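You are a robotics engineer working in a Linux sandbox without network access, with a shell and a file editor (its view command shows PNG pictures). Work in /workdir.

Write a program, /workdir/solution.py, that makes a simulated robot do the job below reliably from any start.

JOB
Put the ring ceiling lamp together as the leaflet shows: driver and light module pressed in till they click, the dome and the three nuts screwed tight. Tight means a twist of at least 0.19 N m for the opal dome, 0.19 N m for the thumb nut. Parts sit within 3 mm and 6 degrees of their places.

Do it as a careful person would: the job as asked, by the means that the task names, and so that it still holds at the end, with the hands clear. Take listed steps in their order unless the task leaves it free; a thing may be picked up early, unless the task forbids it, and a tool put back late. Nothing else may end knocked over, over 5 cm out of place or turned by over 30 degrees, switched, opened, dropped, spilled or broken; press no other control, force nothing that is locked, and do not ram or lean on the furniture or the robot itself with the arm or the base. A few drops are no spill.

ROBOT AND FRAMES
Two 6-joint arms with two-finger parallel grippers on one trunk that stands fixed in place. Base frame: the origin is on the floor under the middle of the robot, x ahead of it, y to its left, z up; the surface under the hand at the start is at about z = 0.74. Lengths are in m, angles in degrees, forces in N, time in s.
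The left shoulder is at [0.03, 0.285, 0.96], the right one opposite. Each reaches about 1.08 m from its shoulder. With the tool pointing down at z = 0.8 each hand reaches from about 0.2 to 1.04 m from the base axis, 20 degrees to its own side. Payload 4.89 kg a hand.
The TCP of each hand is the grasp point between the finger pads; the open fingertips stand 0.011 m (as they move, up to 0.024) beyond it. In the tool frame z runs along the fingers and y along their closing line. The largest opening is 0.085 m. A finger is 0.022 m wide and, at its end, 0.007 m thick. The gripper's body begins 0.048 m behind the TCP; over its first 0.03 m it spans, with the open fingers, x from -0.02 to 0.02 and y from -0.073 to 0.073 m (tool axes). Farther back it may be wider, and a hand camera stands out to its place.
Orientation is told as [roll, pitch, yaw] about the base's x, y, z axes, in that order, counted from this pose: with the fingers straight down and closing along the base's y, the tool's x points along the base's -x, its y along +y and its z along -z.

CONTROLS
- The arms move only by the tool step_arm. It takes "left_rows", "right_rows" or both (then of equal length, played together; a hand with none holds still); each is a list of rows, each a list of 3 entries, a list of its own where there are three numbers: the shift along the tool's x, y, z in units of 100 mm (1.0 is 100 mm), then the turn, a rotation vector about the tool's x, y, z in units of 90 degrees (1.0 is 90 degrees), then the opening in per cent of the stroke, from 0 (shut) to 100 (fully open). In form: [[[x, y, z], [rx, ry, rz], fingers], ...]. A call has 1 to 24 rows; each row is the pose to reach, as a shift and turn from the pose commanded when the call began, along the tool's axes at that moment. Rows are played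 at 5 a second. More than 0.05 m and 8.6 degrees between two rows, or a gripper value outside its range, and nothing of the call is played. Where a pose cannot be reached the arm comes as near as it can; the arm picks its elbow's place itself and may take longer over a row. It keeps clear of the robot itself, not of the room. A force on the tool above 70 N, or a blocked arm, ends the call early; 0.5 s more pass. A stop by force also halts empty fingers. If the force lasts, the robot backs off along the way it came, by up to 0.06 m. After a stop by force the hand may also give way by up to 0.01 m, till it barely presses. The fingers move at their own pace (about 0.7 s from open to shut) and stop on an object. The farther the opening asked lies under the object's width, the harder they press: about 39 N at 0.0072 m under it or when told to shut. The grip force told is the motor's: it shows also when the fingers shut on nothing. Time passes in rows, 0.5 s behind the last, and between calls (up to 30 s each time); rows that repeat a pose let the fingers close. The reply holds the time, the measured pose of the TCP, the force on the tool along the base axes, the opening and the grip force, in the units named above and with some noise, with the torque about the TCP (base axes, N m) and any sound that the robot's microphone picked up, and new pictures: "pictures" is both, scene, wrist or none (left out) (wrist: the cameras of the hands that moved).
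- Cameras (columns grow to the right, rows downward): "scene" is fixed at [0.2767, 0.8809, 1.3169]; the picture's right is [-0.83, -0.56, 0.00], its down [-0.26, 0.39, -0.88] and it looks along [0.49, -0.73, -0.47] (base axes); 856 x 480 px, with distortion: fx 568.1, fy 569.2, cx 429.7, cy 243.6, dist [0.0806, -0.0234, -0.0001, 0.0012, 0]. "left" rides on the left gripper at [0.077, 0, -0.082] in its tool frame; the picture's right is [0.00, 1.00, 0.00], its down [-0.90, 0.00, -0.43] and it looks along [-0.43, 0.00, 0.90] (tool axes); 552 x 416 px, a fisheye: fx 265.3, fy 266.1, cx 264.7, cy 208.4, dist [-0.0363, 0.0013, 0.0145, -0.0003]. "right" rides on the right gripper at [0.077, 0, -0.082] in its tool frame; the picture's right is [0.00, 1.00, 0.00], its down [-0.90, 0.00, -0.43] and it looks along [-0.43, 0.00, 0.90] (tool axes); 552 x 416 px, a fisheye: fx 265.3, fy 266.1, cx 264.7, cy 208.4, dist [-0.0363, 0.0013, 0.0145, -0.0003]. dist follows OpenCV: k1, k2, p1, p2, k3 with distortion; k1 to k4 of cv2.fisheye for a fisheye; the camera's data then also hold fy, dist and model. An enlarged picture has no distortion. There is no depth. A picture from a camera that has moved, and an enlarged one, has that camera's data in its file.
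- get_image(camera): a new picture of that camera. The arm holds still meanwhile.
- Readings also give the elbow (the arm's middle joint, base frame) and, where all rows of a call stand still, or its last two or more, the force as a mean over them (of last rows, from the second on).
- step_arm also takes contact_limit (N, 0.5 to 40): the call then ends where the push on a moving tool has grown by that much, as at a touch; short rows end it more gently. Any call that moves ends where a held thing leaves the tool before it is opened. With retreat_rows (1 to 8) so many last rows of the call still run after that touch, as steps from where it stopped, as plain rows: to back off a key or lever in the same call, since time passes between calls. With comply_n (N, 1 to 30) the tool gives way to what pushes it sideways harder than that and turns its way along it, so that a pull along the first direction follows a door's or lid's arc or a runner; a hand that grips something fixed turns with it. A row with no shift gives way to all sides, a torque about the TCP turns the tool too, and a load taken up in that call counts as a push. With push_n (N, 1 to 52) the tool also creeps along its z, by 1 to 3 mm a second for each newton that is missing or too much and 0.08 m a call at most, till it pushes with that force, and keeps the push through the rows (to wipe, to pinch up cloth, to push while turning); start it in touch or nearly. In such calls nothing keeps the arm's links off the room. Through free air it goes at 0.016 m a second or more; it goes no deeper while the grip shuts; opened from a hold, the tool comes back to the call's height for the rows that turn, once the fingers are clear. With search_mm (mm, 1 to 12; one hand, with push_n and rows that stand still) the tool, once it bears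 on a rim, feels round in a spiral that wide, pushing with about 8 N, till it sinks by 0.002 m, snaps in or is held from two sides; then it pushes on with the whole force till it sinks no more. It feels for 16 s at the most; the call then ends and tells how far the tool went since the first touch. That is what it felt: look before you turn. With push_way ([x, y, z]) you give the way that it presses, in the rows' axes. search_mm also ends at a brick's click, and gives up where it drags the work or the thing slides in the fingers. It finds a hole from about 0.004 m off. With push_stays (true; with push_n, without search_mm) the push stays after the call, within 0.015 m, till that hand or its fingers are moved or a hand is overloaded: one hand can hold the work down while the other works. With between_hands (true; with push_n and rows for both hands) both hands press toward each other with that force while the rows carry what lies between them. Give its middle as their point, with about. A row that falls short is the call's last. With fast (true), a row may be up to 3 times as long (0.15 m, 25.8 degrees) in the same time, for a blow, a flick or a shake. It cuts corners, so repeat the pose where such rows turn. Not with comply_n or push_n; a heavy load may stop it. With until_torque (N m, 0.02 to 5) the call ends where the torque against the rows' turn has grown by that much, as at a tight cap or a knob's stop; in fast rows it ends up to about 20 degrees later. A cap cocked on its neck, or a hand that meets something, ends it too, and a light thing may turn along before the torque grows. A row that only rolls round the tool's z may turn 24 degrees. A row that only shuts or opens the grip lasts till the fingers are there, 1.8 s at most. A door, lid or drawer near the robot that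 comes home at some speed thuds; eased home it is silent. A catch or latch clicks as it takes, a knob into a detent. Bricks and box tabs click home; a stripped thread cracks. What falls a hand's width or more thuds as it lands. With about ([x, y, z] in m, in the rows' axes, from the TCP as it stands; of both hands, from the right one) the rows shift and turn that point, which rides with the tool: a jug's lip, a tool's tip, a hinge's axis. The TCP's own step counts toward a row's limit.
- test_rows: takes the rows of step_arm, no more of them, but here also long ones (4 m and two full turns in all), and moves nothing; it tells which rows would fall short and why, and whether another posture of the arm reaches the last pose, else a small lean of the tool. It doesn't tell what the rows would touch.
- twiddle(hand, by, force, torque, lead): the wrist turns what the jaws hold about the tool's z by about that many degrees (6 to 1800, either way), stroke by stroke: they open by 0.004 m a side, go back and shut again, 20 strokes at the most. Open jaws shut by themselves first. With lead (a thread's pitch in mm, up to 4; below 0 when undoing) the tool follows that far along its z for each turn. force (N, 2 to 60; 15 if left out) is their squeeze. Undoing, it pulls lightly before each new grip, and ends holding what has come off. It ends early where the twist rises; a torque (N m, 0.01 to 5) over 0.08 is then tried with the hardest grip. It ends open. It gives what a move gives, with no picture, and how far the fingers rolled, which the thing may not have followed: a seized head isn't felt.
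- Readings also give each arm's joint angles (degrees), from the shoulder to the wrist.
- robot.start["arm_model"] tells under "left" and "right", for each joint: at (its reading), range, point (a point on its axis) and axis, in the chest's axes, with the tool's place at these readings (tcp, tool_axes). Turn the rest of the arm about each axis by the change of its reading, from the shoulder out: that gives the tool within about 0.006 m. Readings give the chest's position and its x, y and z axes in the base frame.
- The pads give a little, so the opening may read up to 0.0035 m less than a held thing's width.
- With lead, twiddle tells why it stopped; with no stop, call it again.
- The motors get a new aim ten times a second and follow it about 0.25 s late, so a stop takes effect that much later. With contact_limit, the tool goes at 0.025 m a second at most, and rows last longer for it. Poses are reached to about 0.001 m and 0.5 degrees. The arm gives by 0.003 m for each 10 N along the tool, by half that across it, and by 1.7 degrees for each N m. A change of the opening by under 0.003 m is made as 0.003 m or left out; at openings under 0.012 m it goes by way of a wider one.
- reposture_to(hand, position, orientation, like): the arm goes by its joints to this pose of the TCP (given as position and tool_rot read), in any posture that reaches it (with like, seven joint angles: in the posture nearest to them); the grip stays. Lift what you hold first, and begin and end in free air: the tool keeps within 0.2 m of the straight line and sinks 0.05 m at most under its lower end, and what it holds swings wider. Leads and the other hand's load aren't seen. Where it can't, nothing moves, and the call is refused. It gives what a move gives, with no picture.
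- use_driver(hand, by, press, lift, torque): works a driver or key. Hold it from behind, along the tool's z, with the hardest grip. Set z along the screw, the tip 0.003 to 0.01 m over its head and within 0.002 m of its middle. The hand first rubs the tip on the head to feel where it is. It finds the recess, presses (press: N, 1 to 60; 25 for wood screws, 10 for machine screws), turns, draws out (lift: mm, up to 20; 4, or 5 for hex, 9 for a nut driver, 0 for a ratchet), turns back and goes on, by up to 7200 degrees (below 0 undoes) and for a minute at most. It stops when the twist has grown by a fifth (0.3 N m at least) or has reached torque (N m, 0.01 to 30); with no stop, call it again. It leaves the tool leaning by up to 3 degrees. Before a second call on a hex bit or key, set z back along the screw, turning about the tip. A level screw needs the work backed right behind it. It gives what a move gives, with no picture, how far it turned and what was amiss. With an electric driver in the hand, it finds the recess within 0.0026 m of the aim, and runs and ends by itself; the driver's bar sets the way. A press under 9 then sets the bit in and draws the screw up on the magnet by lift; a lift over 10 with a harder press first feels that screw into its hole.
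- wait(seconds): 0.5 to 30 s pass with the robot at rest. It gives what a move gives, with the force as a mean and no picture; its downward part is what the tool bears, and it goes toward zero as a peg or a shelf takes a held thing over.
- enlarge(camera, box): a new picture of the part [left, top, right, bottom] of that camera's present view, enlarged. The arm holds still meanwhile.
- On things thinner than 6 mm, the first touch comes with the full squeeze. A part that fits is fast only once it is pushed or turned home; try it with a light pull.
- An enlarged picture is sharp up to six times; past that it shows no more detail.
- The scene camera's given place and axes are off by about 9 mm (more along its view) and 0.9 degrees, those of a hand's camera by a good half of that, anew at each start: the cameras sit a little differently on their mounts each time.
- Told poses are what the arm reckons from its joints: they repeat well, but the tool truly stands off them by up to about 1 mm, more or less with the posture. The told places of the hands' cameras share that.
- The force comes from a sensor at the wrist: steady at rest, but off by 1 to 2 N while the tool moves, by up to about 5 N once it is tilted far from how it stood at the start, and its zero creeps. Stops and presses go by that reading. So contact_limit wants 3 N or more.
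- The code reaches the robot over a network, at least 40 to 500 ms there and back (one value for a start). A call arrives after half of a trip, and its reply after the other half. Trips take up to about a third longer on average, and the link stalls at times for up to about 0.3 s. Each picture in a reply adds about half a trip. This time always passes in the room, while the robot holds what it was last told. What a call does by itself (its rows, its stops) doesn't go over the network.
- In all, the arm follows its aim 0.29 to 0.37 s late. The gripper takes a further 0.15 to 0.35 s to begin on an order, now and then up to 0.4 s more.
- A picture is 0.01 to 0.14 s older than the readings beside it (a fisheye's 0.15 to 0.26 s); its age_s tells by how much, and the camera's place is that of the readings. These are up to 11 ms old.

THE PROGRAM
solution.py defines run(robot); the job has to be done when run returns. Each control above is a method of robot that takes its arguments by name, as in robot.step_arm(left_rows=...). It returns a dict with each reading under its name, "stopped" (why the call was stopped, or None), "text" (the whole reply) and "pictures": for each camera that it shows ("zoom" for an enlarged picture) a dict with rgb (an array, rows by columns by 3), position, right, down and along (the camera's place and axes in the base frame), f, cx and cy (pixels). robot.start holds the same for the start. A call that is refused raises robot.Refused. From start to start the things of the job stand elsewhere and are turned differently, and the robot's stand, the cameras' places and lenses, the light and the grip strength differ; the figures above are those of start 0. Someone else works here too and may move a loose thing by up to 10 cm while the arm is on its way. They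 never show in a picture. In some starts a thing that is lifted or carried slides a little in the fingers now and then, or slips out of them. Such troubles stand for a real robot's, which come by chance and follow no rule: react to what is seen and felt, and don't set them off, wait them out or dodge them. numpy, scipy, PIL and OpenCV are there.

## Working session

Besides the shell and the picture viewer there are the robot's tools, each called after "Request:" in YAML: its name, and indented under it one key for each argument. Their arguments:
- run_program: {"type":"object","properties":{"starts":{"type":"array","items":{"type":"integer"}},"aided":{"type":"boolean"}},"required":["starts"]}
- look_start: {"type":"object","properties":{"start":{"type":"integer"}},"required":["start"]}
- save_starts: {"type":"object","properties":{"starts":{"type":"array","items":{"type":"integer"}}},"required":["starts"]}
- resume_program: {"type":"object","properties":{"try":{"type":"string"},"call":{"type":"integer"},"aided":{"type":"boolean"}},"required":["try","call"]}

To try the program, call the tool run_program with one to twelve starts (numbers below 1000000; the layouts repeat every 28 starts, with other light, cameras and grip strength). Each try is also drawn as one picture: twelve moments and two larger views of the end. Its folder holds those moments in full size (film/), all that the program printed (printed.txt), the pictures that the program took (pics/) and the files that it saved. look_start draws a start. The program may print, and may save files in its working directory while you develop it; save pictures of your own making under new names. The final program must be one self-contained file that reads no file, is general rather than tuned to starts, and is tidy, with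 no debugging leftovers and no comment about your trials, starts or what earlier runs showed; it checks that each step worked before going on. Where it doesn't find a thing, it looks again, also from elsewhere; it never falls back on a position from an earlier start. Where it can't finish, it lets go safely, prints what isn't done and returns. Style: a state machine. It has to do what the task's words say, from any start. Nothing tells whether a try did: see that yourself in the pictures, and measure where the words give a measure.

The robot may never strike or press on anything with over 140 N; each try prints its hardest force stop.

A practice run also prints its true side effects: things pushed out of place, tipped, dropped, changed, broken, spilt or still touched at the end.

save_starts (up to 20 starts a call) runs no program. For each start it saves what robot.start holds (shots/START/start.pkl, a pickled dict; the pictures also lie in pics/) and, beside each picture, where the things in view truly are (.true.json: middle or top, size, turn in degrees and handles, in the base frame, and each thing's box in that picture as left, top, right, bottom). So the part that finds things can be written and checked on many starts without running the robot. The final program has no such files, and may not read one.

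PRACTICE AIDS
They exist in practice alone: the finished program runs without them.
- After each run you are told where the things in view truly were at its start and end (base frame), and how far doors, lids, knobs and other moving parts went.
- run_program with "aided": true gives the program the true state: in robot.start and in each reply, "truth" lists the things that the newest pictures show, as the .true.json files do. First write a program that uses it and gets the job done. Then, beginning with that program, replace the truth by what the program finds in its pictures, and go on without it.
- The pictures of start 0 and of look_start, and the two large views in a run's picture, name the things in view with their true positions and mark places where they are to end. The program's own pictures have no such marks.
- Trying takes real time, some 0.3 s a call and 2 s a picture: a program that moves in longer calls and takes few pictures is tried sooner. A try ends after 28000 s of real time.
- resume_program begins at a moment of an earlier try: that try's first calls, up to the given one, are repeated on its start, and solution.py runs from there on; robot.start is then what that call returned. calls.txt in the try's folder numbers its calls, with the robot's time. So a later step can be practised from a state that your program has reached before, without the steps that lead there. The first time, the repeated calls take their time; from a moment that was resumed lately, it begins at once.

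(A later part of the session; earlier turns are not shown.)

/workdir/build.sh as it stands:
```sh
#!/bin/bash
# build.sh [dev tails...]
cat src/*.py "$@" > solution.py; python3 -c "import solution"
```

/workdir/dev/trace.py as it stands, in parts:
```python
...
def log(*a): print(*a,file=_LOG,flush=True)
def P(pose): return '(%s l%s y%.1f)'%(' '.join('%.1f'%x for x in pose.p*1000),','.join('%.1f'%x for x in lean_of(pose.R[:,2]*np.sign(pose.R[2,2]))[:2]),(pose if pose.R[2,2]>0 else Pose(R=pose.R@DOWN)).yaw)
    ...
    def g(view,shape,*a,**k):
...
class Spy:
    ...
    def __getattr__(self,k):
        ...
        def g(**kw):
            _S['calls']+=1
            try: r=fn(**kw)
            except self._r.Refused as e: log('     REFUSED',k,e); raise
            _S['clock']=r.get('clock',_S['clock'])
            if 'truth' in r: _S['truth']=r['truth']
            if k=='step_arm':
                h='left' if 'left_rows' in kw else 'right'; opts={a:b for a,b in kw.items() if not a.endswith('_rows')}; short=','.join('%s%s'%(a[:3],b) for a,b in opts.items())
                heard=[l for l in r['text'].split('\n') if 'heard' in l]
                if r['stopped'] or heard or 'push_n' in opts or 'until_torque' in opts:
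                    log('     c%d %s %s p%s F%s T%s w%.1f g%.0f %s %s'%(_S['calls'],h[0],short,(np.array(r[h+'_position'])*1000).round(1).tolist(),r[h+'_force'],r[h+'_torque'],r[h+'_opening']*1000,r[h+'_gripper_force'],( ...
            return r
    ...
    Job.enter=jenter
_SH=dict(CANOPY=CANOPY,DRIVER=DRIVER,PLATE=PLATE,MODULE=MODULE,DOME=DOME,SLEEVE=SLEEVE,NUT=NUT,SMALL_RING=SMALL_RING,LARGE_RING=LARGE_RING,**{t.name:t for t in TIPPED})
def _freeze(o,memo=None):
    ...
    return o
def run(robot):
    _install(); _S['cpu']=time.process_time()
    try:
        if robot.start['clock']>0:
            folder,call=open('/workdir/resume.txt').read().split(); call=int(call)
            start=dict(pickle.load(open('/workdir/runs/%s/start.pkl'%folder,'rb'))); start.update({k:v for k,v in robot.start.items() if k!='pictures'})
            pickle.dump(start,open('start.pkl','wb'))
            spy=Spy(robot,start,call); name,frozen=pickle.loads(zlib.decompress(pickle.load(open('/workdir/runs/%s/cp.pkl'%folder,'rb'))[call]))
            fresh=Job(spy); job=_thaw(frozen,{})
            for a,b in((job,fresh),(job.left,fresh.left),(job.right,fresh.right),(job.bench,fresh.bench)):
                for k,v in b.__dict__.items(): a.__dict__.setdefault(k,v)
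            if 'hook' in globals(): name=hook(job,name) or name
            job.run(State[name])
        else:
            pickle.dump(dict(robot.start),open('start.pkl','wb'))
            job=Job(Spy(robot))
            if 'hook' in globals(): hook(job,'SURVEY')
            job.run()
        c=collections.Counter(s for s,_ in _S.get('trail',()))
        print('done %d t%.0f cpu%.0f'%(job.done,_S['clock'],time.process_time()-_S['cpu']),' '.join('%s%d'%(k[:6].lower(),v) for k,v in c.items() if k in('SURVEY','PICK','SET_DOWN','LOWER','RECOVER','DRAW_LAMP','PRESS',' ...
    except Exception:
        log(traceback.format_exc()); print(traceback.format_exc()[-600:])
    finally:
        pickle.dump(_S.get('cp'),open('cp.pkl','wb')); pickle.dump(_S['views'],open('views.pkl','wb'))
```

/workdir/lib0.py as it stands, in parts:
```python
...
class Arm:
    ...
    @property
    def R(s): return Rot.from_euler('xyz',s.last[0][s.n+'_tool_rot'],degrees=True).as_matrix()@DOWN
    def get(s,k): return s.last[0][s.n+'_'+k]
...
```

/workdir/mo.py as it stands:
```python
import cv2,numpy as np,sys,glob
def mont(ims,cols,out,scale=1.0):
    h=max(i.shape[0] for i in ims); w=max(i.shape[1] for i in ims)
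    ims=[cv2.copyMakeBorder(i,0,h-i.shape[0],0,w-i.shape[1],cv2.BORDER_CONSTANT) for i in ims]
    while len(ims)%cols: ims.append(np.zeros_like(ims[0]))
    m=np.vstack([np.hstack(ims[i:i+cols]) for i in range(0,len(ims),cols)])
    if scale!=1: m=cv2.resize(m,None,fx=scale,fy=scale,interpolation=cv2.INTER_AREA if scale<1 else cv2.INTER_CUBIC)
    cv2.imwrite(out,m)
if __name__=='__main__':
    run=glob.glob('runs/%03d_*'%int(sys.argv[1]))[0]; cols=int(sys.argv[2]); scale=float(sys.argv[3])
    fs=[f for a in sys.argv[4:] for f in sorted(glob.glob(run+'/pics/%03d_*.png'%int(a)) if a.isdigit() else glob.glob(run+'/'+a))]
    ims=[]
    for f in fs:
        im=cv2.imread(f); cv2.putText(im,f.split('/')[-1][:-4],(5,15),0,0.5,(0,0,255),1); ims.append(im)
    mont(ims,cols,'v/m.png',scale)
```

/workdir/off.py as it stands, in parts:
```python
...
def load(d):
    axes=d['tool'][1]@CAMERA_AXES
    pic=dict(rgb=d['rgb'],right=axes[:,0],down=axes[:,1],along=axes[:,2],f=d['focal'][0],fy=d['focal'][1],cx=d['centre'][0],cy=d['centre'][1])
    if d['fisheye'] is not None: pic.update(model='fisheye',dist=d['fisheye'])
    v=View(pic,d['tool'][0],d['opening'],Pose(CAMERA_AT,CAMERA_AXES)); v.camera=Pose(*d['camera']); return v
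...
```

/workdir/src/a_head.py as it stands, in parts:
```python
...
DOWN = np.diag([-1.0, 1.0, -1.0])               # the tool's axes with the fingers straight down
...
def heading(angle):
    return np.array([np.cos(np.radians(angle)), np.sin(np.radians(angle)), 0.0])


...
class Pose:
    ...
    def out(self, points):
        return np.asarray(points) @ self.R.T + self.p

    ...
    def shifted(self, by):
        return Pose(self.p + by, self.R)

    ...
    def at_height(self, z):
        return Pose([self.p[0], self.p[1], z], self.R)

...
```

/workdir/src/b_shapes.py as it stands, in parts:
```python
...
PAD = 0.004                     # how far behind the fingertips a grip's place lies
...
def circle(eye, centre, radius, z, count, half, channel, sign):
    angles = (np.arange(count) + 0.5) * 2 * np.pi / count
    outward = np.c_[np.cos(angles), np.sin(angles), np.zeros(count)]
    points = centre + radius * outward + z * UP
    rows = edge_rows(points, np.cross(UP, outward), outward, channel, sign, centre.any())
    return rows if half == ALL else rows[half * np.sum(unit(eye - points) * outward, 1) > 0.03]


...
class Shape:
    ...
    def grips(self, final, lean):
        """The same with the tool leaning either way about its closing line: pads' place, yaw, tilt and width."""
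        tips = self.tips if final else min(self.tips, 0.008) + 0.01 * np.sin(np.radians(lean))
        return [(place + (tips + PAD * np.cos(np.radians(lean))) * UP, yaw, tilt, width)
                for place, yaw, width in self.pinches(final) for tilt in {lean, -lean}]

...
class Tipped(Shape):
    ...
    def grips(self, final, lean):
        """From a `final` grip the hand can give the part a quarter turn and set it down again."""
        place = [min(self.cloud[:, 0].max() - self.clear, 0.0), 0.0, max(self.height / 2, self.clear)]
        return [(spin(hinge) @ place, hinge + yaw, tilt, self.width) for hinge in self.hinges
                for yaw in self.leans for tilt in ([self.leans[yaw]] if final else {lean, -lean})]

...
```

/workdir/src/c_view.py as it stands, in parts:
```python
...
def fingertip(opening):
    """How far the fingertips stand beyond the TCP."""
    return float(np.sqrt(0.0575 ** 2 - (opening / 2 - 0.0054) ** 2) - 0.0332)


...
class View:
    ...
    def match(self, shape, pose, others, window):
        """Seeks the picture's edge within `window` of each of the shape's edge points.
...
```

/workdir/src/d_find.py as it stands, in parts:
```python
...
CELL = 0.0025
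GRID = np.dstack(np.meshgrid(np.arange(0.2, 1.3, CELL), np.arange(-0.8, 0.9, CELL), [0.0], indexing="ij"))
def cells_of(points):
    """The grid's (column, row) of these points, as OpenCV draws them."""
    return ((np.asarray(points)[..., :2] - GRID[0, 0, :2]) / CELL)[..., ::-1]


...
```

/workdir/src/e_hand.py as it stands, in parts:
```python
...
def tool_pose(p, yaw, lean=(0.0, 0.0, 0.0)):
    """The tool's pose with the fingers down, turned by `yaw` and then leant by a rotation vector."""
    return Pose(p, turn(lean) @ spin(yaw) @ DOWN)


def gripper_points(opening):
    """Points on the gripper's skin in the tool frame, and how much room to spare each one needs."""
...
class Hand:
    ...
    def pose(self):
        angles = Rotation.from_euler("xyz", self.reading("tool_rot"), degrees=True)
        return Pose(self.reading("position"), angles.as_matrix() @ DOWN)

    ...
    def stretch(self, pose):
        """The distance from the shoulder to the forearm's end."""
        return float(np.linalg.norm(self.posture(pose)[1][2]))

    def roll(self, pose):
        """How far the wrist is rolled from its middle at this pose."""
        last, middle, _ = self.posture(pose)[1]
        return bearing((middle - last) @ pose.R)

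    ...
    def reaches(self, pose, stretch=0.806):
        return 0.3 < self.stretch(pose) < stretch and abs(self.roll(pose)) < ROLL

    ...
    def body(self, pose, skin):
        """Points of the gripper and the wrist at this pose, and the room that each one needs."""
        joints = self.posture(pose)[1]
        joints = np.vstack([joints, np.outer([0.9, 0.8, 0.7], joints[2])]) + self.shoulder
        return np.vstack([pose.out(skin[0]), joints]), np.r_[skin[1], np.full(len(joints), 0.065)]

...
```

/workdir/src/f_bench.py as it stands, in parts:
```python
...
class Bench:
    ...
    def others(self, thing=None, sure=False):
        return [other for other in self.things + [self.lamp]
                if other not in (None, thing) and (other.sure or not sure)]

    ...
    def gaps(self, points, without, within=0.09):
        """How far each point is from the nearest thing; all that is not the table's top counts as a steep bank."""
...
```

```bash
cd /workdir; for r in runs/01[5-8]_*; do python3 - $r <<'E'
import sys,re
r=sys.argv[1]
try: L=open(r+'/log.txt').read().split('\n')
except: sys.exit()
st=None; lamp=None; n=0
for i,l in enumerate(L):
    if re.match(r'c\d+ t',l): st=' '.join(l.split()[3:6]); n+=' PICK' in l
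    if l.strip().startswith('lamp ('): lamp=l.split()[1:3]
    if l.strip().startswith('grasp'): g=l.split()[2:4]
    if re.search(r'w0\.\d g',l) and ('left' in l or 'lost' in l or 'slip' in l or 'held' in l): print(r[5:],'pick#%d'%n,st,re.search(r'p\[.*?\]',l).group(0),'from',g,'lamp',lamp,l.split(' g')[-1][3:60])
E
done
```

```text
018_start0 pick#13 PICK large ring p[817.3, -416.5, 817.1] from ["'(816.5", '-417.3'] lamp ['(835.9', '127.7'] row 4 (right hand): the held thing left the tool 
018_start1 pick#13 PICK nut w84.8 p[579.2, -41.2, 813.6] from ["'(578.9", '-41.8'] lamp ['(692.0', '139.1'] row 4: the held thing left the tool 
018_start10 pick#14 ALIGN nut w24.8 p[756.5, -17.3, 902.6] from ["'(757.4", '-17.4'] lamp ['(700.4', '173.6'] row 4: the held thing left the tool 
018_start2 pick#20 PICK nut w85.1 p[652.6, -120.6, 813.4] from ["'(651.9", '-120.6'] lamp ['(842.2', '141.3'] row 4: the held thing left the tool 
018_start7 pick#7 PICK small ring p[824.2, -12.9, 817.8] from ["'(824.1", '-13.4'] lamp ['(765.6', '112.9'] row 4: the held thing left the tool 
018_start7 pick#10 PICK sleeve w85.3 p[573.1, 160.3, 818.5] from ["'(572.9", '160.1'] lamp ['(765.5', '113.0'] row 4: the held thing left the tool 
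018_start7 pick#14 PICK large ring p[663.2, -101.6, 818.5] from ["'(664.0", '-99.4'] lamp ['(765.5', '112.9'] row 4: the held thing left the tool 
018_start8 pick#8 PICK sleeve w85.3 p[656.4, 367.1, 818.2] from ["'(656.6", '367.7'] lamp ['(749.2', '159.4'] row 4: the held thing left the tool 
```

Request:
run_program:
  starts: [3,4,9,12,13,29,30,38,31,32,35,37]
  aided: true

```text
start 3: the program ran to its end; ended at 894 s after 551 calls; force stops 0; side effects: none; picture: runs/025_start3/film.png
truly, at the start (base frame, m): lamp canopy middle [0.677, 0.142, 0.796], turned -86.0 degrees; cover plate middle [0.847, 0.341, 0.748], turned -93.0 degrees; small light ring middle [0.595, 0.546, 0.754], turned -67.0 degrees; large light ring middle [0.717, -0.311, 0.754], turned 168.0 degrees; spacer sleeve middle [0.509, 0.385, 0.753], turned 99.0 degrees; spacer sleeve middle [0.622, -0.05, 0.753], turned -118.0 degrees; spacer sleeve middle [0.667, 0.281, 0.753], turned 61.0 degrees; lamp driver middle [0.498, 0.289, 0.75], turned 139.0 degrees; light module middle [0.843, 0.183, 0.752], turned -4.0 degrees; opal dome middle [0.833, -0.022, 0.76], turned -125.0 degrees; thumb nut middle [0.606, 0.341, 0.749], turned 164.0 degrees; thumb nut middle [0.899, 0.167, 0.749], turned -149.0 degrees; thumb nut middle [0.908, -0.033, 0.749], turned 117.0 degrees
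truly, at the end (base frame, m): lamp canopy middle [0.677, 0.142, 0.796], turned -86.0 degrees; cover plate middle [0.677, 0.141, 0.776], turned -87.0 degrees; small light ring middle [0.677, 0.142, 0.786], turned -86.0 degrees; large light ring middle [0.676, 0.142, 0.834], turned 154.0 degrees; spacer sleeve middle [0.64, 0.196, 0.807], turned 27.0 degrees; spacer sleeve middle [0.647, 0.083, 0.807], turned -25.0 degrees; spacer sleeve middle [0.742, 0.146, 0.807], turned 72.0 degrees; opal dome middle [0.677, 0.142, 0.793], turned -152.0 degrees; thumb nut middle [0.604, 0.341, 0.749], turned 168.0 degrees; thumb nut middle [0.899, 0.167, 0.749], turned -149.0 degrees; thumb nut middle [0.743, 0.147, 0.851], turned -118.0 degrees
Not done: nut, nut
done 10 t894 cpu57 survey2 look13 pick13 lower10 press2 set_do3

start 4: the program ran to its end; ended at 1730 s after 1033 calls; force stops 0; side effects: none; picture: runs/025_start4/film.png
truly, at the start (base frame, m): lamp canopy middle [0.804, 0.052, 0.796], turned -96.0 degrees; cover plate middle [0.95, 0.253, 0.748], turned -86.0 degrees; small light ring middle [0.671, 0.432, 0.754], turned -64.0 degrees; large light ring middle [0.707, -0.365, 0.754], turned -53.0 degrees; spacer sleeve middle [0.673, 0.142, 0.753], turned 113.0 degrees; spacer sleeve middle [0.833, 0.29, 0.753], turned 76.0 degrees; spacer sleeve middle [0.881, 0.451, 0.753], turned 20.0 degrees; lamp driver middle [0.788, 0.231, 0.75], turned 30.0 degrees; light module middle [0.612, -0.021, 0.752], turned 164.0 degrees; opal dome middle [0.857, -0.109, 0.76], turned 7.0 degrees; thumb nut middle [0.588, 0.043, 0.749], turned -56.0 degrees; thumb nut middle [0.683, -0.086, 0.749], turned 94.0 degrees; thumb nut middle [0.977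, 0.093, 0.749], turned -19.0 degrees
truly, at the end (base frame, m): lamp canopy middle [0.788, 0.045, 0.796], turned -105.0 degrees; cover plate middle [0.788, 0.044, 0.776], turned -106.0 degrees; small light ring middle [0.788, 0.045, 0.786], turned -105.0 degrees; large light ring middle [0.788, 0.045, 0.834], turned 15.0 degrees; spacer sleeve middle [0.771, 0.109, 0.807], turned 52.0 degrees; spacer sleeve middle [0.852, 0.028, 0.807], turned 60.0 degrees; spacer sleeve middle [0.741, -0.002, 0.807], turned 50.0 degrees; opal dome middle [0.788, 0.045, 0.793], turned -83.0 degrees; thumb nut middle [0.852, 0.027, 0.851], turned 36.0 degrees; thumb nut middle [0.771, 0.108, 0.851], turned 159.0 degrees; thumb nut middle [0.799, 0.261, 0.749], turned 164.0 degrees
Not done: nut
done 11 t1730 cpu92 survey2 draw_l2 look23 pick23 lower19 press2 set_do10

start 9: the program ran to its end; ended at 1362 s after 877 calls; force stops 0; side effects: none; picture: runs/025_start9/film.png
truly, at the start (base frame, m): lamp canopy middle [0.76, 0.041, 0.796], turned -87.0 degrees; cover plate middle [0.907, 0.29, 0.748], turned -77.0 degrees; small light ring middle [0.588, 0.41, 0.754], turned 149.0 degrees; large light ring middle [0.799, -0.336, 0.754], turned 9.0 degrees; spacer sleeve middle [0.637, 0.018, 0.753], turned -103.0 degrees; spacer sleeve middle [0.573, 0.012, 0.753], turned 12.0 degrees; spacer sleeve middle [0.733, -0.092, 0.753], turned -157.0 degrees; lamp driver middle [0.554, 0.173, 0.75], turned 150.0 degrees; light module middle [0.647, -0.096, 0.752], turned -162.0 degrees; opal dome middle [0.947, -0.105, 0.76], turned -32.0 degrees; thumb nut middle [0.884, -0.027, 0.749], turned 146.0 degrees; thumb nut middle [0.578, -0.152, 0.749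], turned 59.0 degrees; thumb nut middle [0.67, 0.173, 0.749], turned -134.0 degrees
truly, at the end (base frame, m): lamp canopy middle [0.761, 0.04, 0.796], turned -88.0 degrees; cover plate middle [0.761, 0.039, 0.776], turned -89.0 degrees; small light ring middle [0.761, 0.04, 0.786], turned 32.0 degrees; large light ring middle [0.761, 0.04, 0.834], turned 32.0 degrees; spacer sleeve middle [0.726, 0.096, 0.807], turned -126.0 degrees; spacer sleeve middle [0.73, -0.019, 0.807], turned 103.0 degrees; spacer sleeve middle [0.827, 0.042, 0.807], turned -125.0 degrees; opal dome middle [0.761, 0.04, 0.793], turned -61.0 degrees; thumb nut middle [0.827, 0.042, 0.851], turned 76.0 degrees; thumb nut middle [0.73, -0.018, 0.851], turned -178.0 degrees; thumb nut middle [0.726, 0.096, 0.851], turned 21.0 degrees
done 12 t1362 cpu67 survey2 look20 pick19 lower12 press2 set_do7

start 12: the program ran to its end; ended at 1184 s after 758 calls; force stops 0; side effects: none; picture: runs/025_start12/film.png
truly, at the start (base frame, m): lamp canopy middle [0.688, 0.152, 0.796], turned -90.0 degrees; cover plate middle [0.887, 0.373, 0.748], turned -91.0 degrees; small light ring middle [0.588, 0.542, 0.754], turned -163.0 degrees; large light ring middle [0.699, -0.232, 0.754], turned -35.0 degrees; spacer sleeve middle [0.495, 0.319, 0.753], turned 72.0 degrees; spacer sleeve middle [0.74, 0.319, 0.753], turned 118.0 degrees; spacer sleeve middle [0.571, 0.085, 0.753], turned 130.0 degrees; lamp driver middle [0.634, 0.313, 0.75], turned 63.0 degrees; light module middle [0.554, 0.239, 0.752], turned -33.0 degrees; opal dome middle [0.853, 0.054, 0.76], turned -5.0 degrees; thumb nut middle [0.543, 0.011, 0.749], turned -113.0 degrees; thumb nut middle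 [0.823, 0.237, 0.749], turned 35.0 degrees; thumb nut middle [0.74, 0.024, 0.749], turned 110.0 degrees
truly, at the end (base frame, m): lamp canopy middle [0.689, 0.152, 0.796], turned -90.0 degrees; cover plate middle [0.689, 0.151, 0.776], turned -90.0 degrees; small light ring middle [0.688, 0.153, 0.786], turned 150.0 degrees; large light ring middle [0.689, 0.153, 0.834], turned 30.0 degrees; spacer sleeve middle [0.656, 0.095, 0.807], turned 130.0 degrees; spacer sleeve middle [0.656, 0.209, 0.807], turned 28.0 degrees; spacer sleeve middle [0.754, 0.152, 0.807], turned 159.0 degrees; opal dome middle [0.689, 0.152, 0.793], turned -50.0 degrees; thumb nut middle [0.656, 0.095, 0.851], turned -46.0 degrees; thumb nut middle [0.755, 0.153, 0.851], turned 151.0 degrees; thumb nut middle [0.655, 0.209, 0.851], turned 106.0 degrees
done 12 t1184 cpu56 survey2 look15 pick15 lower12 press2 set_do3

start 13: the program ran to its end; ended at 1331 s after 768 calls; force stops 0; side effects: none; picture: runs/025_start13/film.png
truly, at the start (base frame, m): lamp canopy middle [0.76, 0.046, 0.796], turned 78.0 degrees; cover plate middle [0.85, 0.249, 0.748], turned -90.0 degrees; small light ring middle [0.689, 0.481, 0.754], turned 72.0 degrees; large light ring middle [0.616, -0.292, 0.754], turned 169.0 degrees; spacer sleeve middle [0.631, 0.026, 0.753], turned 161.0 degrees; spacer sleeve middle [0.594, -0.005, 0.753], turned 10.0 degrees; spacer sleeve middle [0.516, 0.067, 0.753], turned -132.0 degrees; lamp driver middle [0.6, 0.157, 0.75], turned 62.0 degrees; light module middle [0.477, 0.15, 0.752], turned 143.0 degrees; opal dome middle [0.845, -0.12, 0.76], turned -96.0 degrees; thumb nut middle [0.837, -0.194, 0.749], turned 109.0 degrees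; thumb nut middle [0.571, -0.061, 0.749], turned -171.0 degrees; thumb nut middle [0.485, -0.051, 0.749], turned -139.0 degrees
truly, at the end (base frame, m): lamp canopy middle [0.759, 0.046, 0.796], turned 77.0 degrees; cover plate middle [0.759, 0.045, 0.776], turned -163.0 degrees; small light ring middle [0.759, 0.046, 0.786], turned 77.0 degrees; large light ring middle [0.759, 0.046, 0.834], turned -162.0 degrees; spacer sleeve middle [0.695, 0.06, 0.807], turned 164.0 degrees; spacer sleeve middle [0.779, -0.017, 0.807], turned -94.0 degrees; spacer sleeve middle [0.805, 0.095, 0.807], turned -56.0 degrees; opal dome middle [0.759, 0.046, 0.793], turned -123.0 degrees; thumb nut middle [0.804, 0.094, 0.851], turned -123.0 degrees; thumb nut middle [0.779, -0.017, 0.851], turned -60.0 degrees; thumb nut middle [0.695, 0.06, 0.851], turned -4.0 degrees
done 12 t1331 cpu57 survey2 look17 pick16 lower12 press2 set_do3

start 29: the program ran to its end; ended at 1278 s after 770 calls; force stops 0; side effects: none; picture: runs/025_start29/film.png
truly, at the start (base frame, m): lamp canopy middle [0.693, 0.139, 0.796], turned -91.0 degrees; cover plate middle [0.843, 0.368, 0.748], turned -88.0 degrees; small light ring middle [0.703, 0.579, 0.754], turned 90.0 degrees; large light ring middle [0.695, -0.274, 0.754], turned -158.0 degrees; spacer sleeve middle [0.906, 0.244, 0.753], turned 91.0 degrees; spacer sleeve middle [0.657, 0.292, 0.753], turned -136.0 degrees; spacer sleeve middle [0.604, 0.278, 0.753], turned 23.0 degrees; lamp driver middle [0.547, 0.068, 0.75], turned 69.0 degrees; light module middle [0.729, 0.006, 0.752], turned 86.0 degrees; opal dome middle [0.875, 0.068, 0.76], turned -80.0 degrees; thumb nut middle [0.598, -0.004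, 0.749], turned -26.0 degrees; thumb nut middle [0.854, 0.138, 0.749], turned 100.0 degrees; thumb nut middle [0.764, -0.067, 0.749], turned 158.0 degrees
truly, at the end (base frame, m): lamp canopy middle [0.693, 0.139, 0.796], turned -91.0 degrees; cover plate middle [0.693, 0.138, 0.776], turned -92.0 degrees; small light ring middle [0.693, 0.14, 0.786], turned 29.0 degrees; large light ring middle [0.693, 0.14, 0.834], turned -92.0 degrees; spacer sleeve middle [0.659, 0.082, 0.807], turned 150.0 degrees; spacer sleeve middle [0.661, 0.197, 0.807], turned -127.0 degrees; spacer sleeve middle [0.759, 0.138, 0.807], turned 53.0 degrees; opal dome middle [0.693, 0.139, 0.793], turned -111.0 degrees; thumb nut middle [0.661, 0.197, 0.851], turned 36.0 degrees; thumb nut middle [0.759, 0.138, 0.851], turned -129.0 degrees; thumb nut middle [0.659, 0.083, 0.851], turned -67.0 degrees
done 12 t1278 cpu60 survey2 look17 pick16 lower12 press2 set_do3

start 30: the program ran to its end; ended at 1520 s after 852 calls; force stops 0; side effects: none; picture: runs/025_start30/film.png
truly, at the start (base frame, m): lamp canopy middle [0.87, 0.104, 0.796], turned -89.0 degrees; cover plate middle [0.878, 0.306, 0.748], turned -94.0 degrees; small light ring middle [0.738, 0.551, 0.754], turned -17.0 degrees; large light ring middle [0.911, -0.251, 0.754], turned -94.0 degrees; spacer sleeve middle [0.751, 0.194, 0.753], turned 173.0 degrees; spacer sleeve middle [0.706, 0.312, 0.753], turned 22.0 degrees; spacer sleeve middle [0.645, 0.099, 0.753], turned 19.0 degrees; lamp driver middle [0.726, -0.071, 0.75], turned -172.0 degrees; light module middle [0.716, 0.032, 0.752], turned -158.0 degrees; opal dome middle [0.997, -0.038, 0.76], turned -156.0 degrees; thumb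 nut middle [0.826, -0.019, 0.749], turned -113.0 degrees; thumb nut middle [0.652, -0.121, 0.749], turned 24.0 degrees; thumb nut middle [0.743, 0.108, 0.749], turned 138.0 degrees
truly, at the end (base frame, m): lamp canopy middle [0.842, 0.136, 0.796], turned -66.0 degrees; cover plate middle [0.842, 0.135, 0.776], turned -67.0 degrees; small light ring middle [0.842, 0.137, 0.786], turned -66.0 degrees; large light ring middle [0.842, 0.136, 0.834], turned 174.0 degrees; spacer sleeve middle [0.903, 0.163, 0.807], turned -164.0 degrees; spacer sleeve middle [0.788, 0.175, 0.807], turned -14.0 degrees; spacer sleeve middle [0.835, 0.07, 0.807], turned -63.0 degrees; opal dome middle [0.842, 0.136, 0.793], turned -164.0 degrees; thumb nut middle [0.788, 0.175, 0.851], turned -62.0 degrees; thumb nut middle [0.835, 0.071, 0.851], turned 161.0 degrees; thumb nut middle [0.902, 0.163, 0.851], turned -77.0 degrees
done 12 t1520 cpu67 survey2 look19 pick18 set_do6 draw_l1 lower12 press2

start 38: the program ran to its end; ended at 1362 s after 747 calls; force stops 0; side effects: none; picture: runs/025_start38/film.png
truly, at the start (base frame, m): lamp canopy middle [0.701, 0.173, 0.796], turned 95.0 degrees; cover plate middle [0.953, 0.319, 0.748], turned -99.0 degrees; small light ring middle [0.739, 0.446, 0.754], turned -90.0 degrees; large light ring middle [0.654, -0.264, 0.754], turned -69.0 degrees; spacer sleeve middle [0.659, 0.038, 0.753], turned -171.0 degrees; spacer sleeve middle [0.902, 0.156, 0.753], turned 151.0 degrees; spacer sleeve middle [0.582, 0.268, 0.753], turned -94.0 degrees; lamp driver middle [0.581, 0.357, 0.75], turned 89.0 degrees; light module middle [0.54, 0.144, 0.752], turned 77.0 degrees; opal dome middle [0.894, -0.065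, 0.76], turned 78.0 degrees; thumb nut middle [0.757, -0.018, 0.749], turned -118.0 degrees; thumb nut middle [0.487, 0.074, 0.749], turned 82.0 degrees; thumb nut middle [0.917, 0.109, 0.749], turned 78.0 degrees
truly, at the end (base frame, m): lamp canopy middle [0.7, 0.173, 0.796], turned 95.0 degrees; cover plate middle [0.7, 0.173, 0.776], turned -145.0 degrees; small light ring middle [0.7, 0.174, 0.786], turned -145.0 degrees; large light ring middle [0.701, 0.173, 0.834], turned -24.0 degrees; spacer sleeve middle [0.739, 0.119, 0.807], turned -136.0 degrees; spacer sleeve middle [0.728, 0.233, 0.807], turned -91.0 degrees; spacer sleeve middle [0.635, 0.166, 0.807], turned -73.0 degrees; opal dome middle [0.7, 0.173, 0.793], turned 55.0 degrees; thumb nut middle [0.738, 0.119, 0.851], turned -113.0 degrees; thumb nut middle [0.634, 0.167, 0.851], turned -146.0 degrees; thumb nut middle [0.728, 0.233, 0.851], turned -151.0 degrees
done 12 t1362 cpu57 survey2 look15 pick15 lower12 press2 set_do3

start 31: the program ran to its end; ended at 1286 s after 800 calls; force stops 0; side effects: none; picture: runs/025_start31/film.png
truly, at the start (base frame, m): lamp canopy middle [0.677, 0.142, 0.796], turned -86.0 degrees; cover plate middle [0.847, 0.341, 0.748], turned -93.0 degrees; small light ring middle [0.595, 0.546, 0.754], turned -67.0 degrees; large light ring middle [0.717, -0.311, 0.754], turned 168.0 degrees; spacer sleeve middle [0.509, 0.385, 0.753], turned 99.0 degrees; spacer sleeve middle [0.622, -0.05, 0.753], turned -118.0 degrees; spacer sleeve middle [0.667, 0.281, 0.753], turned 61.0 degrees; lamp driver middle [0.498, 0.289, 0.75], turned 139.0 degrees; light module middle [0.843, 0.183, 0.752], turned -4.0 degrees; opal dome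 middle [0.833, -0.022, 0.76], turned -125.0 degrees; thumb nut middle [0.606, 0.341, 0.749], turned 164.0 degrees; thumb nut middle [0.899, 0.167, 0.749], turned -149.0 degrees; thumb nut middle [0.908, -0.033, 0.749], turned 117.0 degrees
truly, at the end (base frame, m): lamp canopy middle [0.676, 0.142, 0.796], turned -86.0 degrees; cover plate middle [0.677, 0.141, 0.776], turned -87.0 degrees; small light ring middle [0.677, 0.142, 0.786], turned -86.0 degrees; large light ring middle [0.676, 0.142, 0.834], turned 154.0 degrees; spacer sleeve middle [0.64, 0.197, 0.807], turned 28.0 degrees; spacer sleeve middle [0.647, 0.083, 0.807], turned -24.0 degrees; spacer sleeve middle [0.743, 0.146, 0.807], turned 70.0 degrees; opal dome middle [0.677, 0.142, 0.793], turned -157.0 degrees; thumb nut middle [0.742, 0.147, 0.851], turned -6.0 degrees; thumb nut middle [0.647, 0.083, 0.851], turned -5.0 degrees; thumb nut middle [0.64, 0.197, 0.851], turned -109.0 degrees
done 12 t1286 cpu61 survey2 look15 pick15 lower14 set_do3 press2

start 32: the program ran to its end; ended at 1453 s after 908 calls; force stops 0; side effects: none; picture: runs/025_start32/film.png
truly, at the start (base frame, m): lamp canopy middle [0.804, 0.052, 0.796], turned -96.0 degrees; cover plate middle [0.95, 0.253, 0.748], turned -86.0 degrees; small light ring middle [0.671, 0.432, 0.754], turned -64.0 degrees; large light ring middle [0.707, -0.365, 0.754], turned -53.0 degrees; spacer sleeve middle [0.673, 0.142, 0.753], turned 113.0 degrees; spacer sleeve middle [0.833, 0.29, 0.753], turned 76.0 degrees; spacer sleeve middle [0.881, 0.451, 0.753], turned 20.0 degrees; lamp driver middle [0.788, 0.231, 0.75], turned 30.0 degrees; light module middle [0.612, -0.021, 0.752], turned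 164.0 degrees; opal dome middle [0.857, -0.109, 0.76], turned 7.0 degrees; thumb nut middle [0.588, 0.043, 0.749], turned -56.0 degrees; thumb nut middle [0.683, -0.086, 0.749], turned 94.0 degrees; thumb nut middle [0.977, 0.093, 0.749], turned -19.0 degrees
truly, at the end (base frame, m): lamp canopy middle [0.786, 0.047, 0.796], turned -105.0 degrees; cover plate middle [0.786, 0.046, 0.776], turned -105.0 degrees; small light ring middle [0.786, 0.047, 0.786], turned -104.0 degrees; large light ring middle [0.786, 0.048, 0.834], turned 16.0 degrees; spacer sleeve middle [0.768, 0.111, 0.807], turned 53.0 degrees; spacer sleeve middle [0.85, 0.031, 0.807], turned 53.0 degrees; spacer sleeve middle [0.74, 0.0, 0.807], turned 50.0 degrees; opal dome middle [0.786, 0.047, 0.793], turned -37.0 degrees; thumb nut middle [0.768, 0.111, 0.851], turned 34.0 degrees; thumb nut middle [0.85, 0.03, 0.851], turned 140.0 degrees; thumb nut middle [1.025, 0.147, 0.752], turned -86.0 degrees
Not done: nut
done 11 t1453 cpu109 survey2 draw_l2 look46 pick46 lower11 press2 set_do6 recove3

start 35: the program ran to its end; ended at 1553 s after 865 calls; force stops 0; side effects: none; picture: runs/025_start35/film.png
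truly, at the start (base frame, m): lamp canopy middle [0.766, 0.113, 0.796], turned -87.0 degrees; cover plate middle [0.892, 0.475, 0.748], turned 23.0 degrees; small light ring middle [0.656, 0.388, 0.754], turned -95.0 degrees; large light ring middle [0.734, -0.302, 0.754], turned 98.0 degrees; spacer sleeve middle [0.581, 0.209, 0.753], turned 44.0 degrees; spacer sleeve middle [0.573, 0.16, 0.753], turned 17.0 degrees; spacer sleeve middle [0.825, -0.014, 0.753], turned -69.0 degrees; lamp driver middle [0.657, -0.068, 0.75], turned 82.0 degrees; light module middle [0.896, -0.047, 0.752], turned -88.0 degrees; opal dome middle [0.941, 0.031, 0.76], turned -114.0 degrees; thumb nut middle [0.952, -0.049, 0.749], turned 139.0 degrees; thumb nut middle [0.931, -0.153, 0.749], turned 93.0 degrees; thumb nut middle [0.536, 0.064, 0.749], turned 167.0 degrees
truly, at the end (base frame, m): lamp canopy middle [0.766, 0.113, 0.796], turned -87.0 degrees; cover plate middle [0.767, 0.113, 0.776], turned 32.0 degrees; small light ring middle [0.765, 0.113, 0.786], turned -87.0 degrees; large light ring middle [0.766, 0.113, 0.834], turned 152.0 degrees; spacer sleeve middle [0.73, 0.169, 0.807], turned 56.0 degrees; spacer sleeve middle [0.736, 0.054, 0.807], turned 84.0 degrees; spacer sleeve middle [0.832, 0.116, 0.807], turned -18.0 degrees; opal dome middle [0.766, 0.113, 0.793], turned -170.0 degrees; thumb nut middle [0.832, 0.116, 0.851], turned -63.0 degrees; thumb nut middle [0.73, 0.168, 0.851], turned 163.0 degrees; thumb nut middle [0.736, 0.054, 0.851], turned -50.0 degrees
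done 12 t1553 cpu64 survey2 look20 pick19 lower12 press2 set_do5 recove1

start 37: the program ran to its end; ended at 1662 s after 897 calls; force stops 0; side effects: none; picture: runs/025_start37/film.png
truly, at the start (base frame, m): lamp canopy middle [0.76, 0.041, 0.796], turned -87.0 degrees; cover plate middle [0.907, 0.29, 0.748], turned -77.0 degrees; small light ring middle [0.588, 0.41, 0.754], turned 149.0 degrees; large light ring middle [0.799, -0.336, 0.754], turned 9.0 degrees; spacer sleeve middle [0.637, 0.018, 0.753], turned -103.0 degrees; spacer sleeve middle [0.573, 0.012, 0.753], turned 12.0 degrees; spacer sleeve middle [0.733, -0.092, 0.753], turned -157.0 degrees; lamp driver middle [0.554, 0.173, 0.75], turned 150.0 degrees; light module middle [0.647, -0.096, 0.752], turned -162.0 degrees; opal dome middle [0.947, -0.105, 0.76], turned -32.0 degrees; thumb nut middle [0.884, -0.027, 0.749], turned 146.0 degrees; thumb nut middle [0.578, -0.152, 0.749], turned 59.0 degrees; thumb nut middle [0.67, 0.173, 0.749], turned -134.0 degrees
truly, at the end (base frame, m): lamp canopy middle [0.76, 0.041, 0.796], turned -87.0 degrees; cover plate middle [0.76, 0.04, 0.776], turned -88.0 degrees; small light ring middle [0.76, 0.041, 0.786], turned 153.0 degrees; large light ring middle [0.76, 0.042, 0.834], turned 33.0 degrees; spacer sleeve middle [0.725, 0.097, 0.807], turned -140.0 degrees; spacer sleeve middle [0.729, -0.017, 0.807], turned 104.0 degrees; spacer sleeve middle [0.827, 0.044, 0.807], turned -123.0 degrees; opal dome middle [0.76, 0.041, 0.793], turned -61.0 degrees; thumb nut middle [0.826, 0.044, 0.851], turned -41.0 degrees; thumb nut middle [0.73, -0.017, 0.851], turned -174.0 degrees; thumb nut middle [0.725, 0.097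, 0.851], turned 20.0 degrees
done 12 t1662 cpu71 survey2 look22 pick21 set_do8 lower12 press2 recove1
```

```bash
cd /workdir; tail -14 runs/025_start3/log.txt | cut -c1-190; echo; grep -n "LOWER nut" runs/025_start4/log.txt | cut -c1-50; tail -32 runs/025_start4/log.txt | cut -c1-190
```

```text
c529 t856 cpu49 INSPECT nut turned 2224 w36.5
     f095 pic532 spot lamp (677.0 141.1 739.9 l-0.0,0.0 y-86.3) sh 0.74 n 638
     lamp (677.0 141.2 740.0 l0.0,0.0 y-86.2)
     f096 pic532 spot nut (744.0 145.6 839.8 l0.1,0.0 y-62.0) sh 0.79 n 66
c532 t860 cpu50 CHOOSE nut w85.1
c532 t860 cpu50 LOOK nut w85.1 [nut (605.5 339.4 740.0 l0.0,0.0 y0.0)]
     f097 pic536 identify nut (606.3 339.7 740.0 l-0.0,0.0 y2.6) sh 0.88 n 72 next nut on its head 0.82, nut on its side 0.55
c536 t865 cpu51 PICK nut w85.1
     grasp ('left', '(606.3 339.7 768.9 l0.0,-0.0 y-72.4)', 0.025, True, 'roll -77 stretch 0.440')
     f098 pic539 spot nut (606.8 339.8 740.0 l-0.0,0.0 y11.5) sh 0.94 n 72
     f099 pic549 spot_held nut (604.8 345.1 790.3 l13.8,4.3 y11.5) sh 0.84 n 37 held (6.3 -0.0 22.8 l-0.3,14.7 y-83.7)
c549 t883 cpu51 ALIGN nut w24.9
c549 t883 cpu51 SET_DOWN nut w24.9
c549 t883 cpu54 FINISH nut w24.9

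255:c509 t865 cpu53 LOWER nut w24.4
311:c636 t1080 cpu57 LOWER nut w24.4
381:c776 t1335 cpu75 LOWER nut w24.8
402:c823 t1406 cpu78 LOWER nut w24.8
423:c867 t1472 cpu81 LOWER nut w24.8
431:c880 t1488 cpu82 LOWER nut w24.8
453:c922 t1556 cpu85 LOWER nut w24.8
459:c929 t1564 cpu86 LOWER nut w24.8
479:c966 t1625 cpu88 LOWER nut w24.8
499:c1011 t1695 cpu91 LOWER nut w24.8
     lamp (789.0 44.6 740.0 l0.0,0.0 y135.0)
c966 t1625 cpu88 LOWER nut w24.8
     f167 pic970 spot_held nut (773.0 107.9 861.1 l-0.5,-0.2 y-135.6) sh 0.83 n 35 held (0.9 -0.1 28.6 l-0.3,0.4 y-89.4)
c974 t1639 cpu89 ALIGN nut w24.4
     f168 pic977 spot_held nut (762.4 116.7 876.7 l-7.0,-6.7 y-135.9) sh 0.74 n 38 held (-11.8 0.7 33.3 l-0.3,9.6 y-89.1)
c977 t1641 cpu89 SET_DOWN nut w24.4
     f169 pic980 spot_held nut (679.4 240.4 759.6 l-1.0,0.3 y164.0) sh 0.82 n 40 held (-12.3 1.0 34.0 l-0.4,10.6 y-88.8)
c986 t1657 cpu89 INSPECT nut w41.6
     f170 pic990 spot lamp (787.3 44.8 740.1 l0.0,-0.0 y135.2) sh 0.78 n 672
     lamp (787.1 45.2 740.0 l0.0,0.0 y135.3)
c990 t1663 cpu89 CHOOSE nut w84.8
c990 t1663 cpu89 LOOK nut w84.8 [nut (680.0 240.0 740.0 l-0.0,0.0 y164.0)]
     f171 pic994 identify nut (677.9 225.7 740.1 l0.0,0.0 y2.7) sh 0.96 n 72 next nut on its head 0.89, nut on its side 0.61
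c994 t1668 cpu90 PICK nut w84.8
     grasp ('left', '(677.9 225.7 769.0 l0.0,-0.0 y-57.3)', 0.025, True, 'roll -51 stretch 0.538')
     f172 pic997 spot nut (678.2 226.0 740.2 l0.0,0.0 y3.3) sh 0.94 n 72
     f173 pic1006 spot_held nut (677.9 225.4 785.5 l0.0,-0.3 y3.0) sh 0.92 n 37 held (-0.5 -0.1 28.5 l-0.4,-0.1 y-60.1)
c1006 t1686 cpu91 ALIGN nut w24.8
     f174 pic1010 spot_held nut (769.7 108.4 881.4 l-0.3,0.4 y-164.6) sh 0.83 n 36 held (-0.4 -0.0 28.3 l-0.5,-0.1 y-59.9)
     f175 pic1011 spot lamp (789.1 44.5 740.1 l0.0,0.0 y135.0) sh 0.73 n 599
     lamp (789.1 44.5 740.0 l0.0,0.0 y135.0)
c1011 t1695 cpu91 LOWER nut w24.8
     f176 pic1015 spot_held nut (772.0 108.2 860.6 l-0.3,0.4 y-165.2) sh 0.81 n 36 held (-0.4 -0.1 28.3 l-0.4,-0.2 y-59.8)
     c1017 l con8,com2 p[772.2, 107.8, 888.6] F[-1.1, 0.2, 3.0] T[-0.04, -0.15, 0.01] w24.4 g25 row 7: CONTACT 
     c1018 l con8,com2 p[772.2, 107.8, 888.6] F[-0.5, 0.3, 2.4] T[-0.06, -0.14, 0.02] w24.4 g24 row 6: CONTACT 
c1019 t1707 cpu92 ALIGN nut w24.4
     f177 pic1022 spot_held nut (773.1 107.3 882.9 l-3.5,-3.0 y-165.2) sh 0.87 n 30 held (1.2 -0.2 26.6 l-0.3,4.5 y-59.7)
     f178 pic1023 spot lamp (789.2 44.6 740.1 l0.0,0.0 y135.0) sh 0.73 n 602
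     lamp (789.3 45.1 740.0 l0.0,0.0 y134.8)
c1023 t1710 cpu92 FINISH nut w24.4
     f179 pic1026 spot_held nut (800.3 260.3 759.9 l0.8,0.1 y-165.3) sh 0.83 n 30 held (1.1 -0.2 26.7 l-0.2,3.7 y-59.7)
     c1029 l con4 p[800.6, 259.5, 769.1] F[-0.8, 0.6, 2.9] T[-0.12, -0.12, 0.02] w24.4 g25 row 5: CONTACT 
```

```bash
cd /workdir; grep -n -B6 -A14 "RECOVER" runs/025_start32/log.txt | tail -62 | cut -c1-200
```

```text
138-     grasp ('left', '(638.1 520.8 771.9 l0.0,-0.0 y19.6)', 0.011, True, 'roll -3 stretch 0.476')
139-     f051 pic302 spot small ring (670.5 431.3 739.4 l-0.0,0.0 y55.7) sh 0.90 n 232
140-     c307 l  p[638.2, 520.4, 816.6] F[0.2, 0.4, -0.5] T[-0.07, 0.01, 0.01] w0.0 g27 row 4: the held thing left the tool 
141:c307 t526 cpu35 RECOVER small ring w0.0
142-c313 t536 cpu35 INSPECT small ring w85.3
143-     f052 pic316 spot lamp (799.7 62.8 740.1 l0.0,0.0 y-91.5) sh 0.88 n 306
144-     lamp (799.8 62.8 740.0 l0.0,0.0 y-91.6)
145-c316 t542 cpu35 CHOOSE small ring w85.3
146-c316 t542 cpu36 LOOK small ring w85.3 [small ring (670.6 433.9 740.0 l0.0,0.0 y0.0)]
147-     f053 pic319 identify small ring (667.2 434.5 739.5 l0.0,0.0 y57.1) sh 0.94 n 216 next 
148-c319 t547 cpu36 PICK small ring w85.3
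149-     grasp ('left', '(633.1 522.7 771.8 l0.0,-0.0 y21.1)', 0.011, True, 'roll -2 stretch 0.471')
150-     f054 pic322 spot small ring (667.9 433.8 739.4 l-0.0,0.0 y57.2) sh 0.91 n 234
151-     f055 pic331 spot_held small ring (669.2 434.5 784.8 l0.1,0.2 y57.5) sh 0.90 n 143 held (-1.6 -94.8 32.5 l-0.2,-0.0 y-36.4)
152-c331 t564 cpu37 ALIGN small ring w10.9
153-     f056 pic334 spot_held small ring (799.3 63.2 876.7 l0.4,0.1 y28.5) sh 0.82 n 143 held (-1.6 -94.8 32.6 l-0.3,-0.0 y-36.4)
154-     f057 pic335 spot lamp (799.3 61.9 740.0 l-0.0,0.0 y-91.5) sh 0.79 n 219
155-     lamp (799.4 61.8 740.0 l0.0,0.0 y-91.6)
--
225-c458 t760 cpu47 PICK large ring w85.3
226-     grasp ('right', '(646.1 -474.2 772.2 l0.0,-0.0 y-29.1)', 0.011, False, 'roll -11 stretch 0.478')
227-     f087 pic461 spot large ring (707.9 -364.7 740.2 l0.0,-0.0 y66.9) sh 0.94 n 227
228-     f088 pic470 spot_held large ring (706.9 -363.9 784.5 l-0.5,0.2 y67.8) sh 0.98 n 95 held (1.4 125.0 32.0 l0.5,-0.4 y-97.2)
229-c470 t777 cpu48 SET_DOWN large ring w9.9
230-     c471 r  p[647.5, -473.5, 881.2] F[0.9, 0.4, -0.1] T[-0.08, 0.13, 0.01] w0.0 g25 row 4 (right hand): the held thing left the tool 
231:c471 t779 cpu48 RECOVER large ring w0.0
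232-c477 t787 cpu48 INSPECT large ring w85.3
233-     f089 pic482 spot lamp (799.6 62.9 740.1 l0.0,0.0 y-91.5) sh 0.93 n 560
234-     lamp (799.7 62.9 740.0 l0.0,0.0 y-91.6)
235-c482 t798 cpu48 CHOOSE large ring w85.3
236-c482 t798 cpu48 LOOK large ring w85.3 [large ring (705.2 -369.6 740.0 l0.0,0.0 y0.0)]
237-     f090 pic487 identify large ring (701.9 -372.6 740.1 l-0.0,0.0 y67.7) sh 0.92 n 213 next 
238-c487 t809 cpu49 PICK large ring w85.3
239-     grasp ('right', '(642.9 -482.3 772.4 l0.0,-0.0 y-28.3)', 0.011, False, 'roll -10 stretch 0.475')
240-     f091 pic490 spot large ring (703.3 -372.0 740.1 l0.0,-0.0 y67.8) sh 0.94 n 227
241-     f092 pic496 spot_held large ring (701.1 -370.5 785.4 l-0.3,0.4 y68.9) sh 0.97 n 97 held (2.4 125.0 32.2 l0.5,0.4 y-97.2)
242-c496 t823 cpu50 SET_DOWN large ring w9.9
243-     f093 pic499 spot_held large ring (640.2 -280.2 759.7 l-0.1,-0.1 y68.8) sh 1.00 n 99 held (2.5 124.9 32.5 l0.7,0.4 y-97.2)
244-     c502 r con4 p[582.6, -391.4, 772.4] F[0.5, 0.1, -1.3] T[-0.21, 0.26, 0.04] w9.9 g34 row 6 (right hand): CONTACT 
245-c504 t836 cpu50 CHOOSE large ring w27.2
--
384-c776 t1310 cpu76 PICK nut w85.3
385-     grasp ('left', '(973.6 106.0 769.0 l-44.0,-9.4 y-78.0)', 0.025, False, 'roll -72 stretch 0.785')
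386-     f128 pic780 spot nut (976.7 92.4 740.3 l-0.0,-0.0 y11.6) sh 0.94 n 69
387-     f129 pic789 spot_held nut (975.9 92.8 784.4 l0.8,0.6 y11.7) sh 0.80 n 54 held (10.9 -0.2 30.8 l0.5,46.0 y-89.9)
388-c789 t1329 cpu77 SET_DOWN nut w24.8
389-     c790 l  p[925.6, 172.8, 910.0] F[1.1, 2.2, 0.2] T[-0.17, 0.07, -0.2] w0.0 g25 row 7: the held thing left the tool ['heard: thud']
390:c790 t1332 cpu77 RECOVER nut w0.0
391-c795 t1338 cpu77 INSPECT nut w85.3
392-     f130 pic798 spot lamp (785.3 46.9 740.1 l0.0,-0.0 y135.6) sh 0.75 n 675
393-     lamp (785.1 47.5 740.0 l0.0,0.0 y135.6)
394-c798 t1342 cpu77 CHOOSE nut w85.3
395-c798 t1342 cpu77 LOOK nut w85.3 [nut (1022.8 146.0 740.0 l0.0,0.0 y0.0)]
396-     f131 pic802 identify nut on its side (1024.0 146.7 740.0 l-0.0,-0.0 y6.7) sh 0.99 n 70 next nut 0.55, nut on its head 0.53
397-c802 t1346 cpu79 PICK nut w85.3
398-     grasp None
399-c802 t1346 cpu79 CHOOSE nut w85.3
400-c802 t1346 cpu79 LOOK nut w85.3 [nut on its side (1024.0 146.7 740.0 l-0.0,-0.0 y6.7)]
401-     f132 pic806 identify nut on its side (1023.9 146.8 740.0 l-0.0,0.0 y6.8) sh 0.99 n 69 next nut 0.56
402-     f133 pic806 spot nut on its side (1023.9 146.8 740.0 l-0.0,-0.0 y6.5) sh 0.99 n 70
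403-c806 t1350 cpu80 PICK nut w85.3
404-     grasp None
```

```bash
cd /workdir; cat >> off.py <<'E'
def thaw(run,call):
    """a Job from a checkpoint, without a robot"""
    import zlib,re,solution as S
    src=open('dev/trace.py').read(); ns=dict(vars(S)); exec(src[src.index('_SH=dict'):src.index('def run(robot)')],ns)
    cp=pickle.load(open('runs/%s/cp.pkl'%run,'rb')); name,frozen=pickle.loads(zlib.decompress(cp[call]))
    job=ns['_thaw'](frozen,{}); start=pickle.load(open('runs/%s/start.pkl'%run,'rb'))
    for h in (job.left,job.right):
        h.reply=dict(start); h.reply[h.name+'_position']=h.aim.p; h.reply[h.name+'_tool_rot']=Rotation.from_matrix(h.aim.R@DOWN).as_euler('xyz',degrees=True)
    return job
def plan_view(job,out='v/m.png'):
    b=job.bench; im=np.zeros(GRID.shape[:2]+(3,),np.uint8); im[b.beyond<0]=(120,150,160); im[b.top]=(150,180,190)
    for t in b.others():
        for c,i,o,lo,hi in t.shape.tubes:
            u=cells_of(t.pose.out(c)); cv2.circle(im,tuple((u*16).astype(int)),int(o/CELL*16),(0,0,255) if t.sure else (255,0,0),1,cv2.LINE_AA,4)
    cv2.imwrite(out,cv2.resize(im[::-1,::-1],None,fx=1.5,fy=1.5))
E
./build.sh dev/common.py; cat > t6.py <<'E'
from off import *
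job=thaw('025_start32',802); b=job.bench; plan_view(job)
t=[t for t in b.things if t.sure][0]; print(P(t.pose),t.shape.name,[(x.shape.name,x.pose.p.round(3),round(x.quality,2)) for x in b.things])
h=job.left
for lean in range(20,66,5):
  for place,yaw,tilt,width in t.shape.grips(False,lean):
    tool=tool_pose(t.pose.out(place),t.pose.yaw+yaw,tilt*heading(t.pose.yaw+yaw+90)); tool=tool.shifted(-tool.R[:,2]*(fingertip(width)-PAD))
    if not h.reaches(tool): continue
    pts,sp=h.body(tool,gripper_points(width+.018)); g=b.gaps(pts,t)-sp; i=g.argmin()
    print(lean,yaw,tilt,'st %.3f %.3f roll %.0f'%(h.stretch(tool),h.stretch(tool.at_height(.91)),h.roll(tool)),'low %.1f'%(1000*(np.min(pts[:,2]-sp)-.74)),'gap %.1f'%(1000*g[i]),pts[i].round(3))
E
python3 t6.py
```

```text
([1023.97, 146.65, 739.96] | lean [-0.01, -0.0] yaw 6.73) nut on its side [('nut on its side', array([1.024, 0.147, 0.74 ]), np.float64(0.52))]
25 0.0 -25 st 0.797 0.807 roll 16 low 6.9 gap -10.9 [0.874 0.134 0.822]
30 0.0 -30 st 0.782 0.790 roll 15 low 6.1 gap -11.2 [0.874 0.134 0.799]
35 0.0 -35 st 0.770 0.774 roll 15 low 5.4 gap -10.8 [0.891 0.115 0.798]
40 0.0 -40 st 0.761 0.761 roll 14 low 4.8 gap -23.2 [0.776 0.142 0.892]
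45 0.0 -45 st 0.753 0.750 roll 14 low 4.2 gap -40.1 [0.765 0.14  0.87 ]
50 0.0 -50 st 0.749 0.741 roll 13 low -7.4 gap -58.0 [0.756 0.137 0.847]
55 0.0 -55 st 0.747 0.735 roll 11 low -19.9 gap -57.0 [0.749 0.134 0.823]
60 0.0 -60 st 0.749 0.731 roll 10 low -32.2 gap -64.7 [0.744 0.131 0.799]
65 0.0 -65 st 0.753 0.731 roll 9 low -44.2 gap -68.1 [0.741 0.129 0.775]
```

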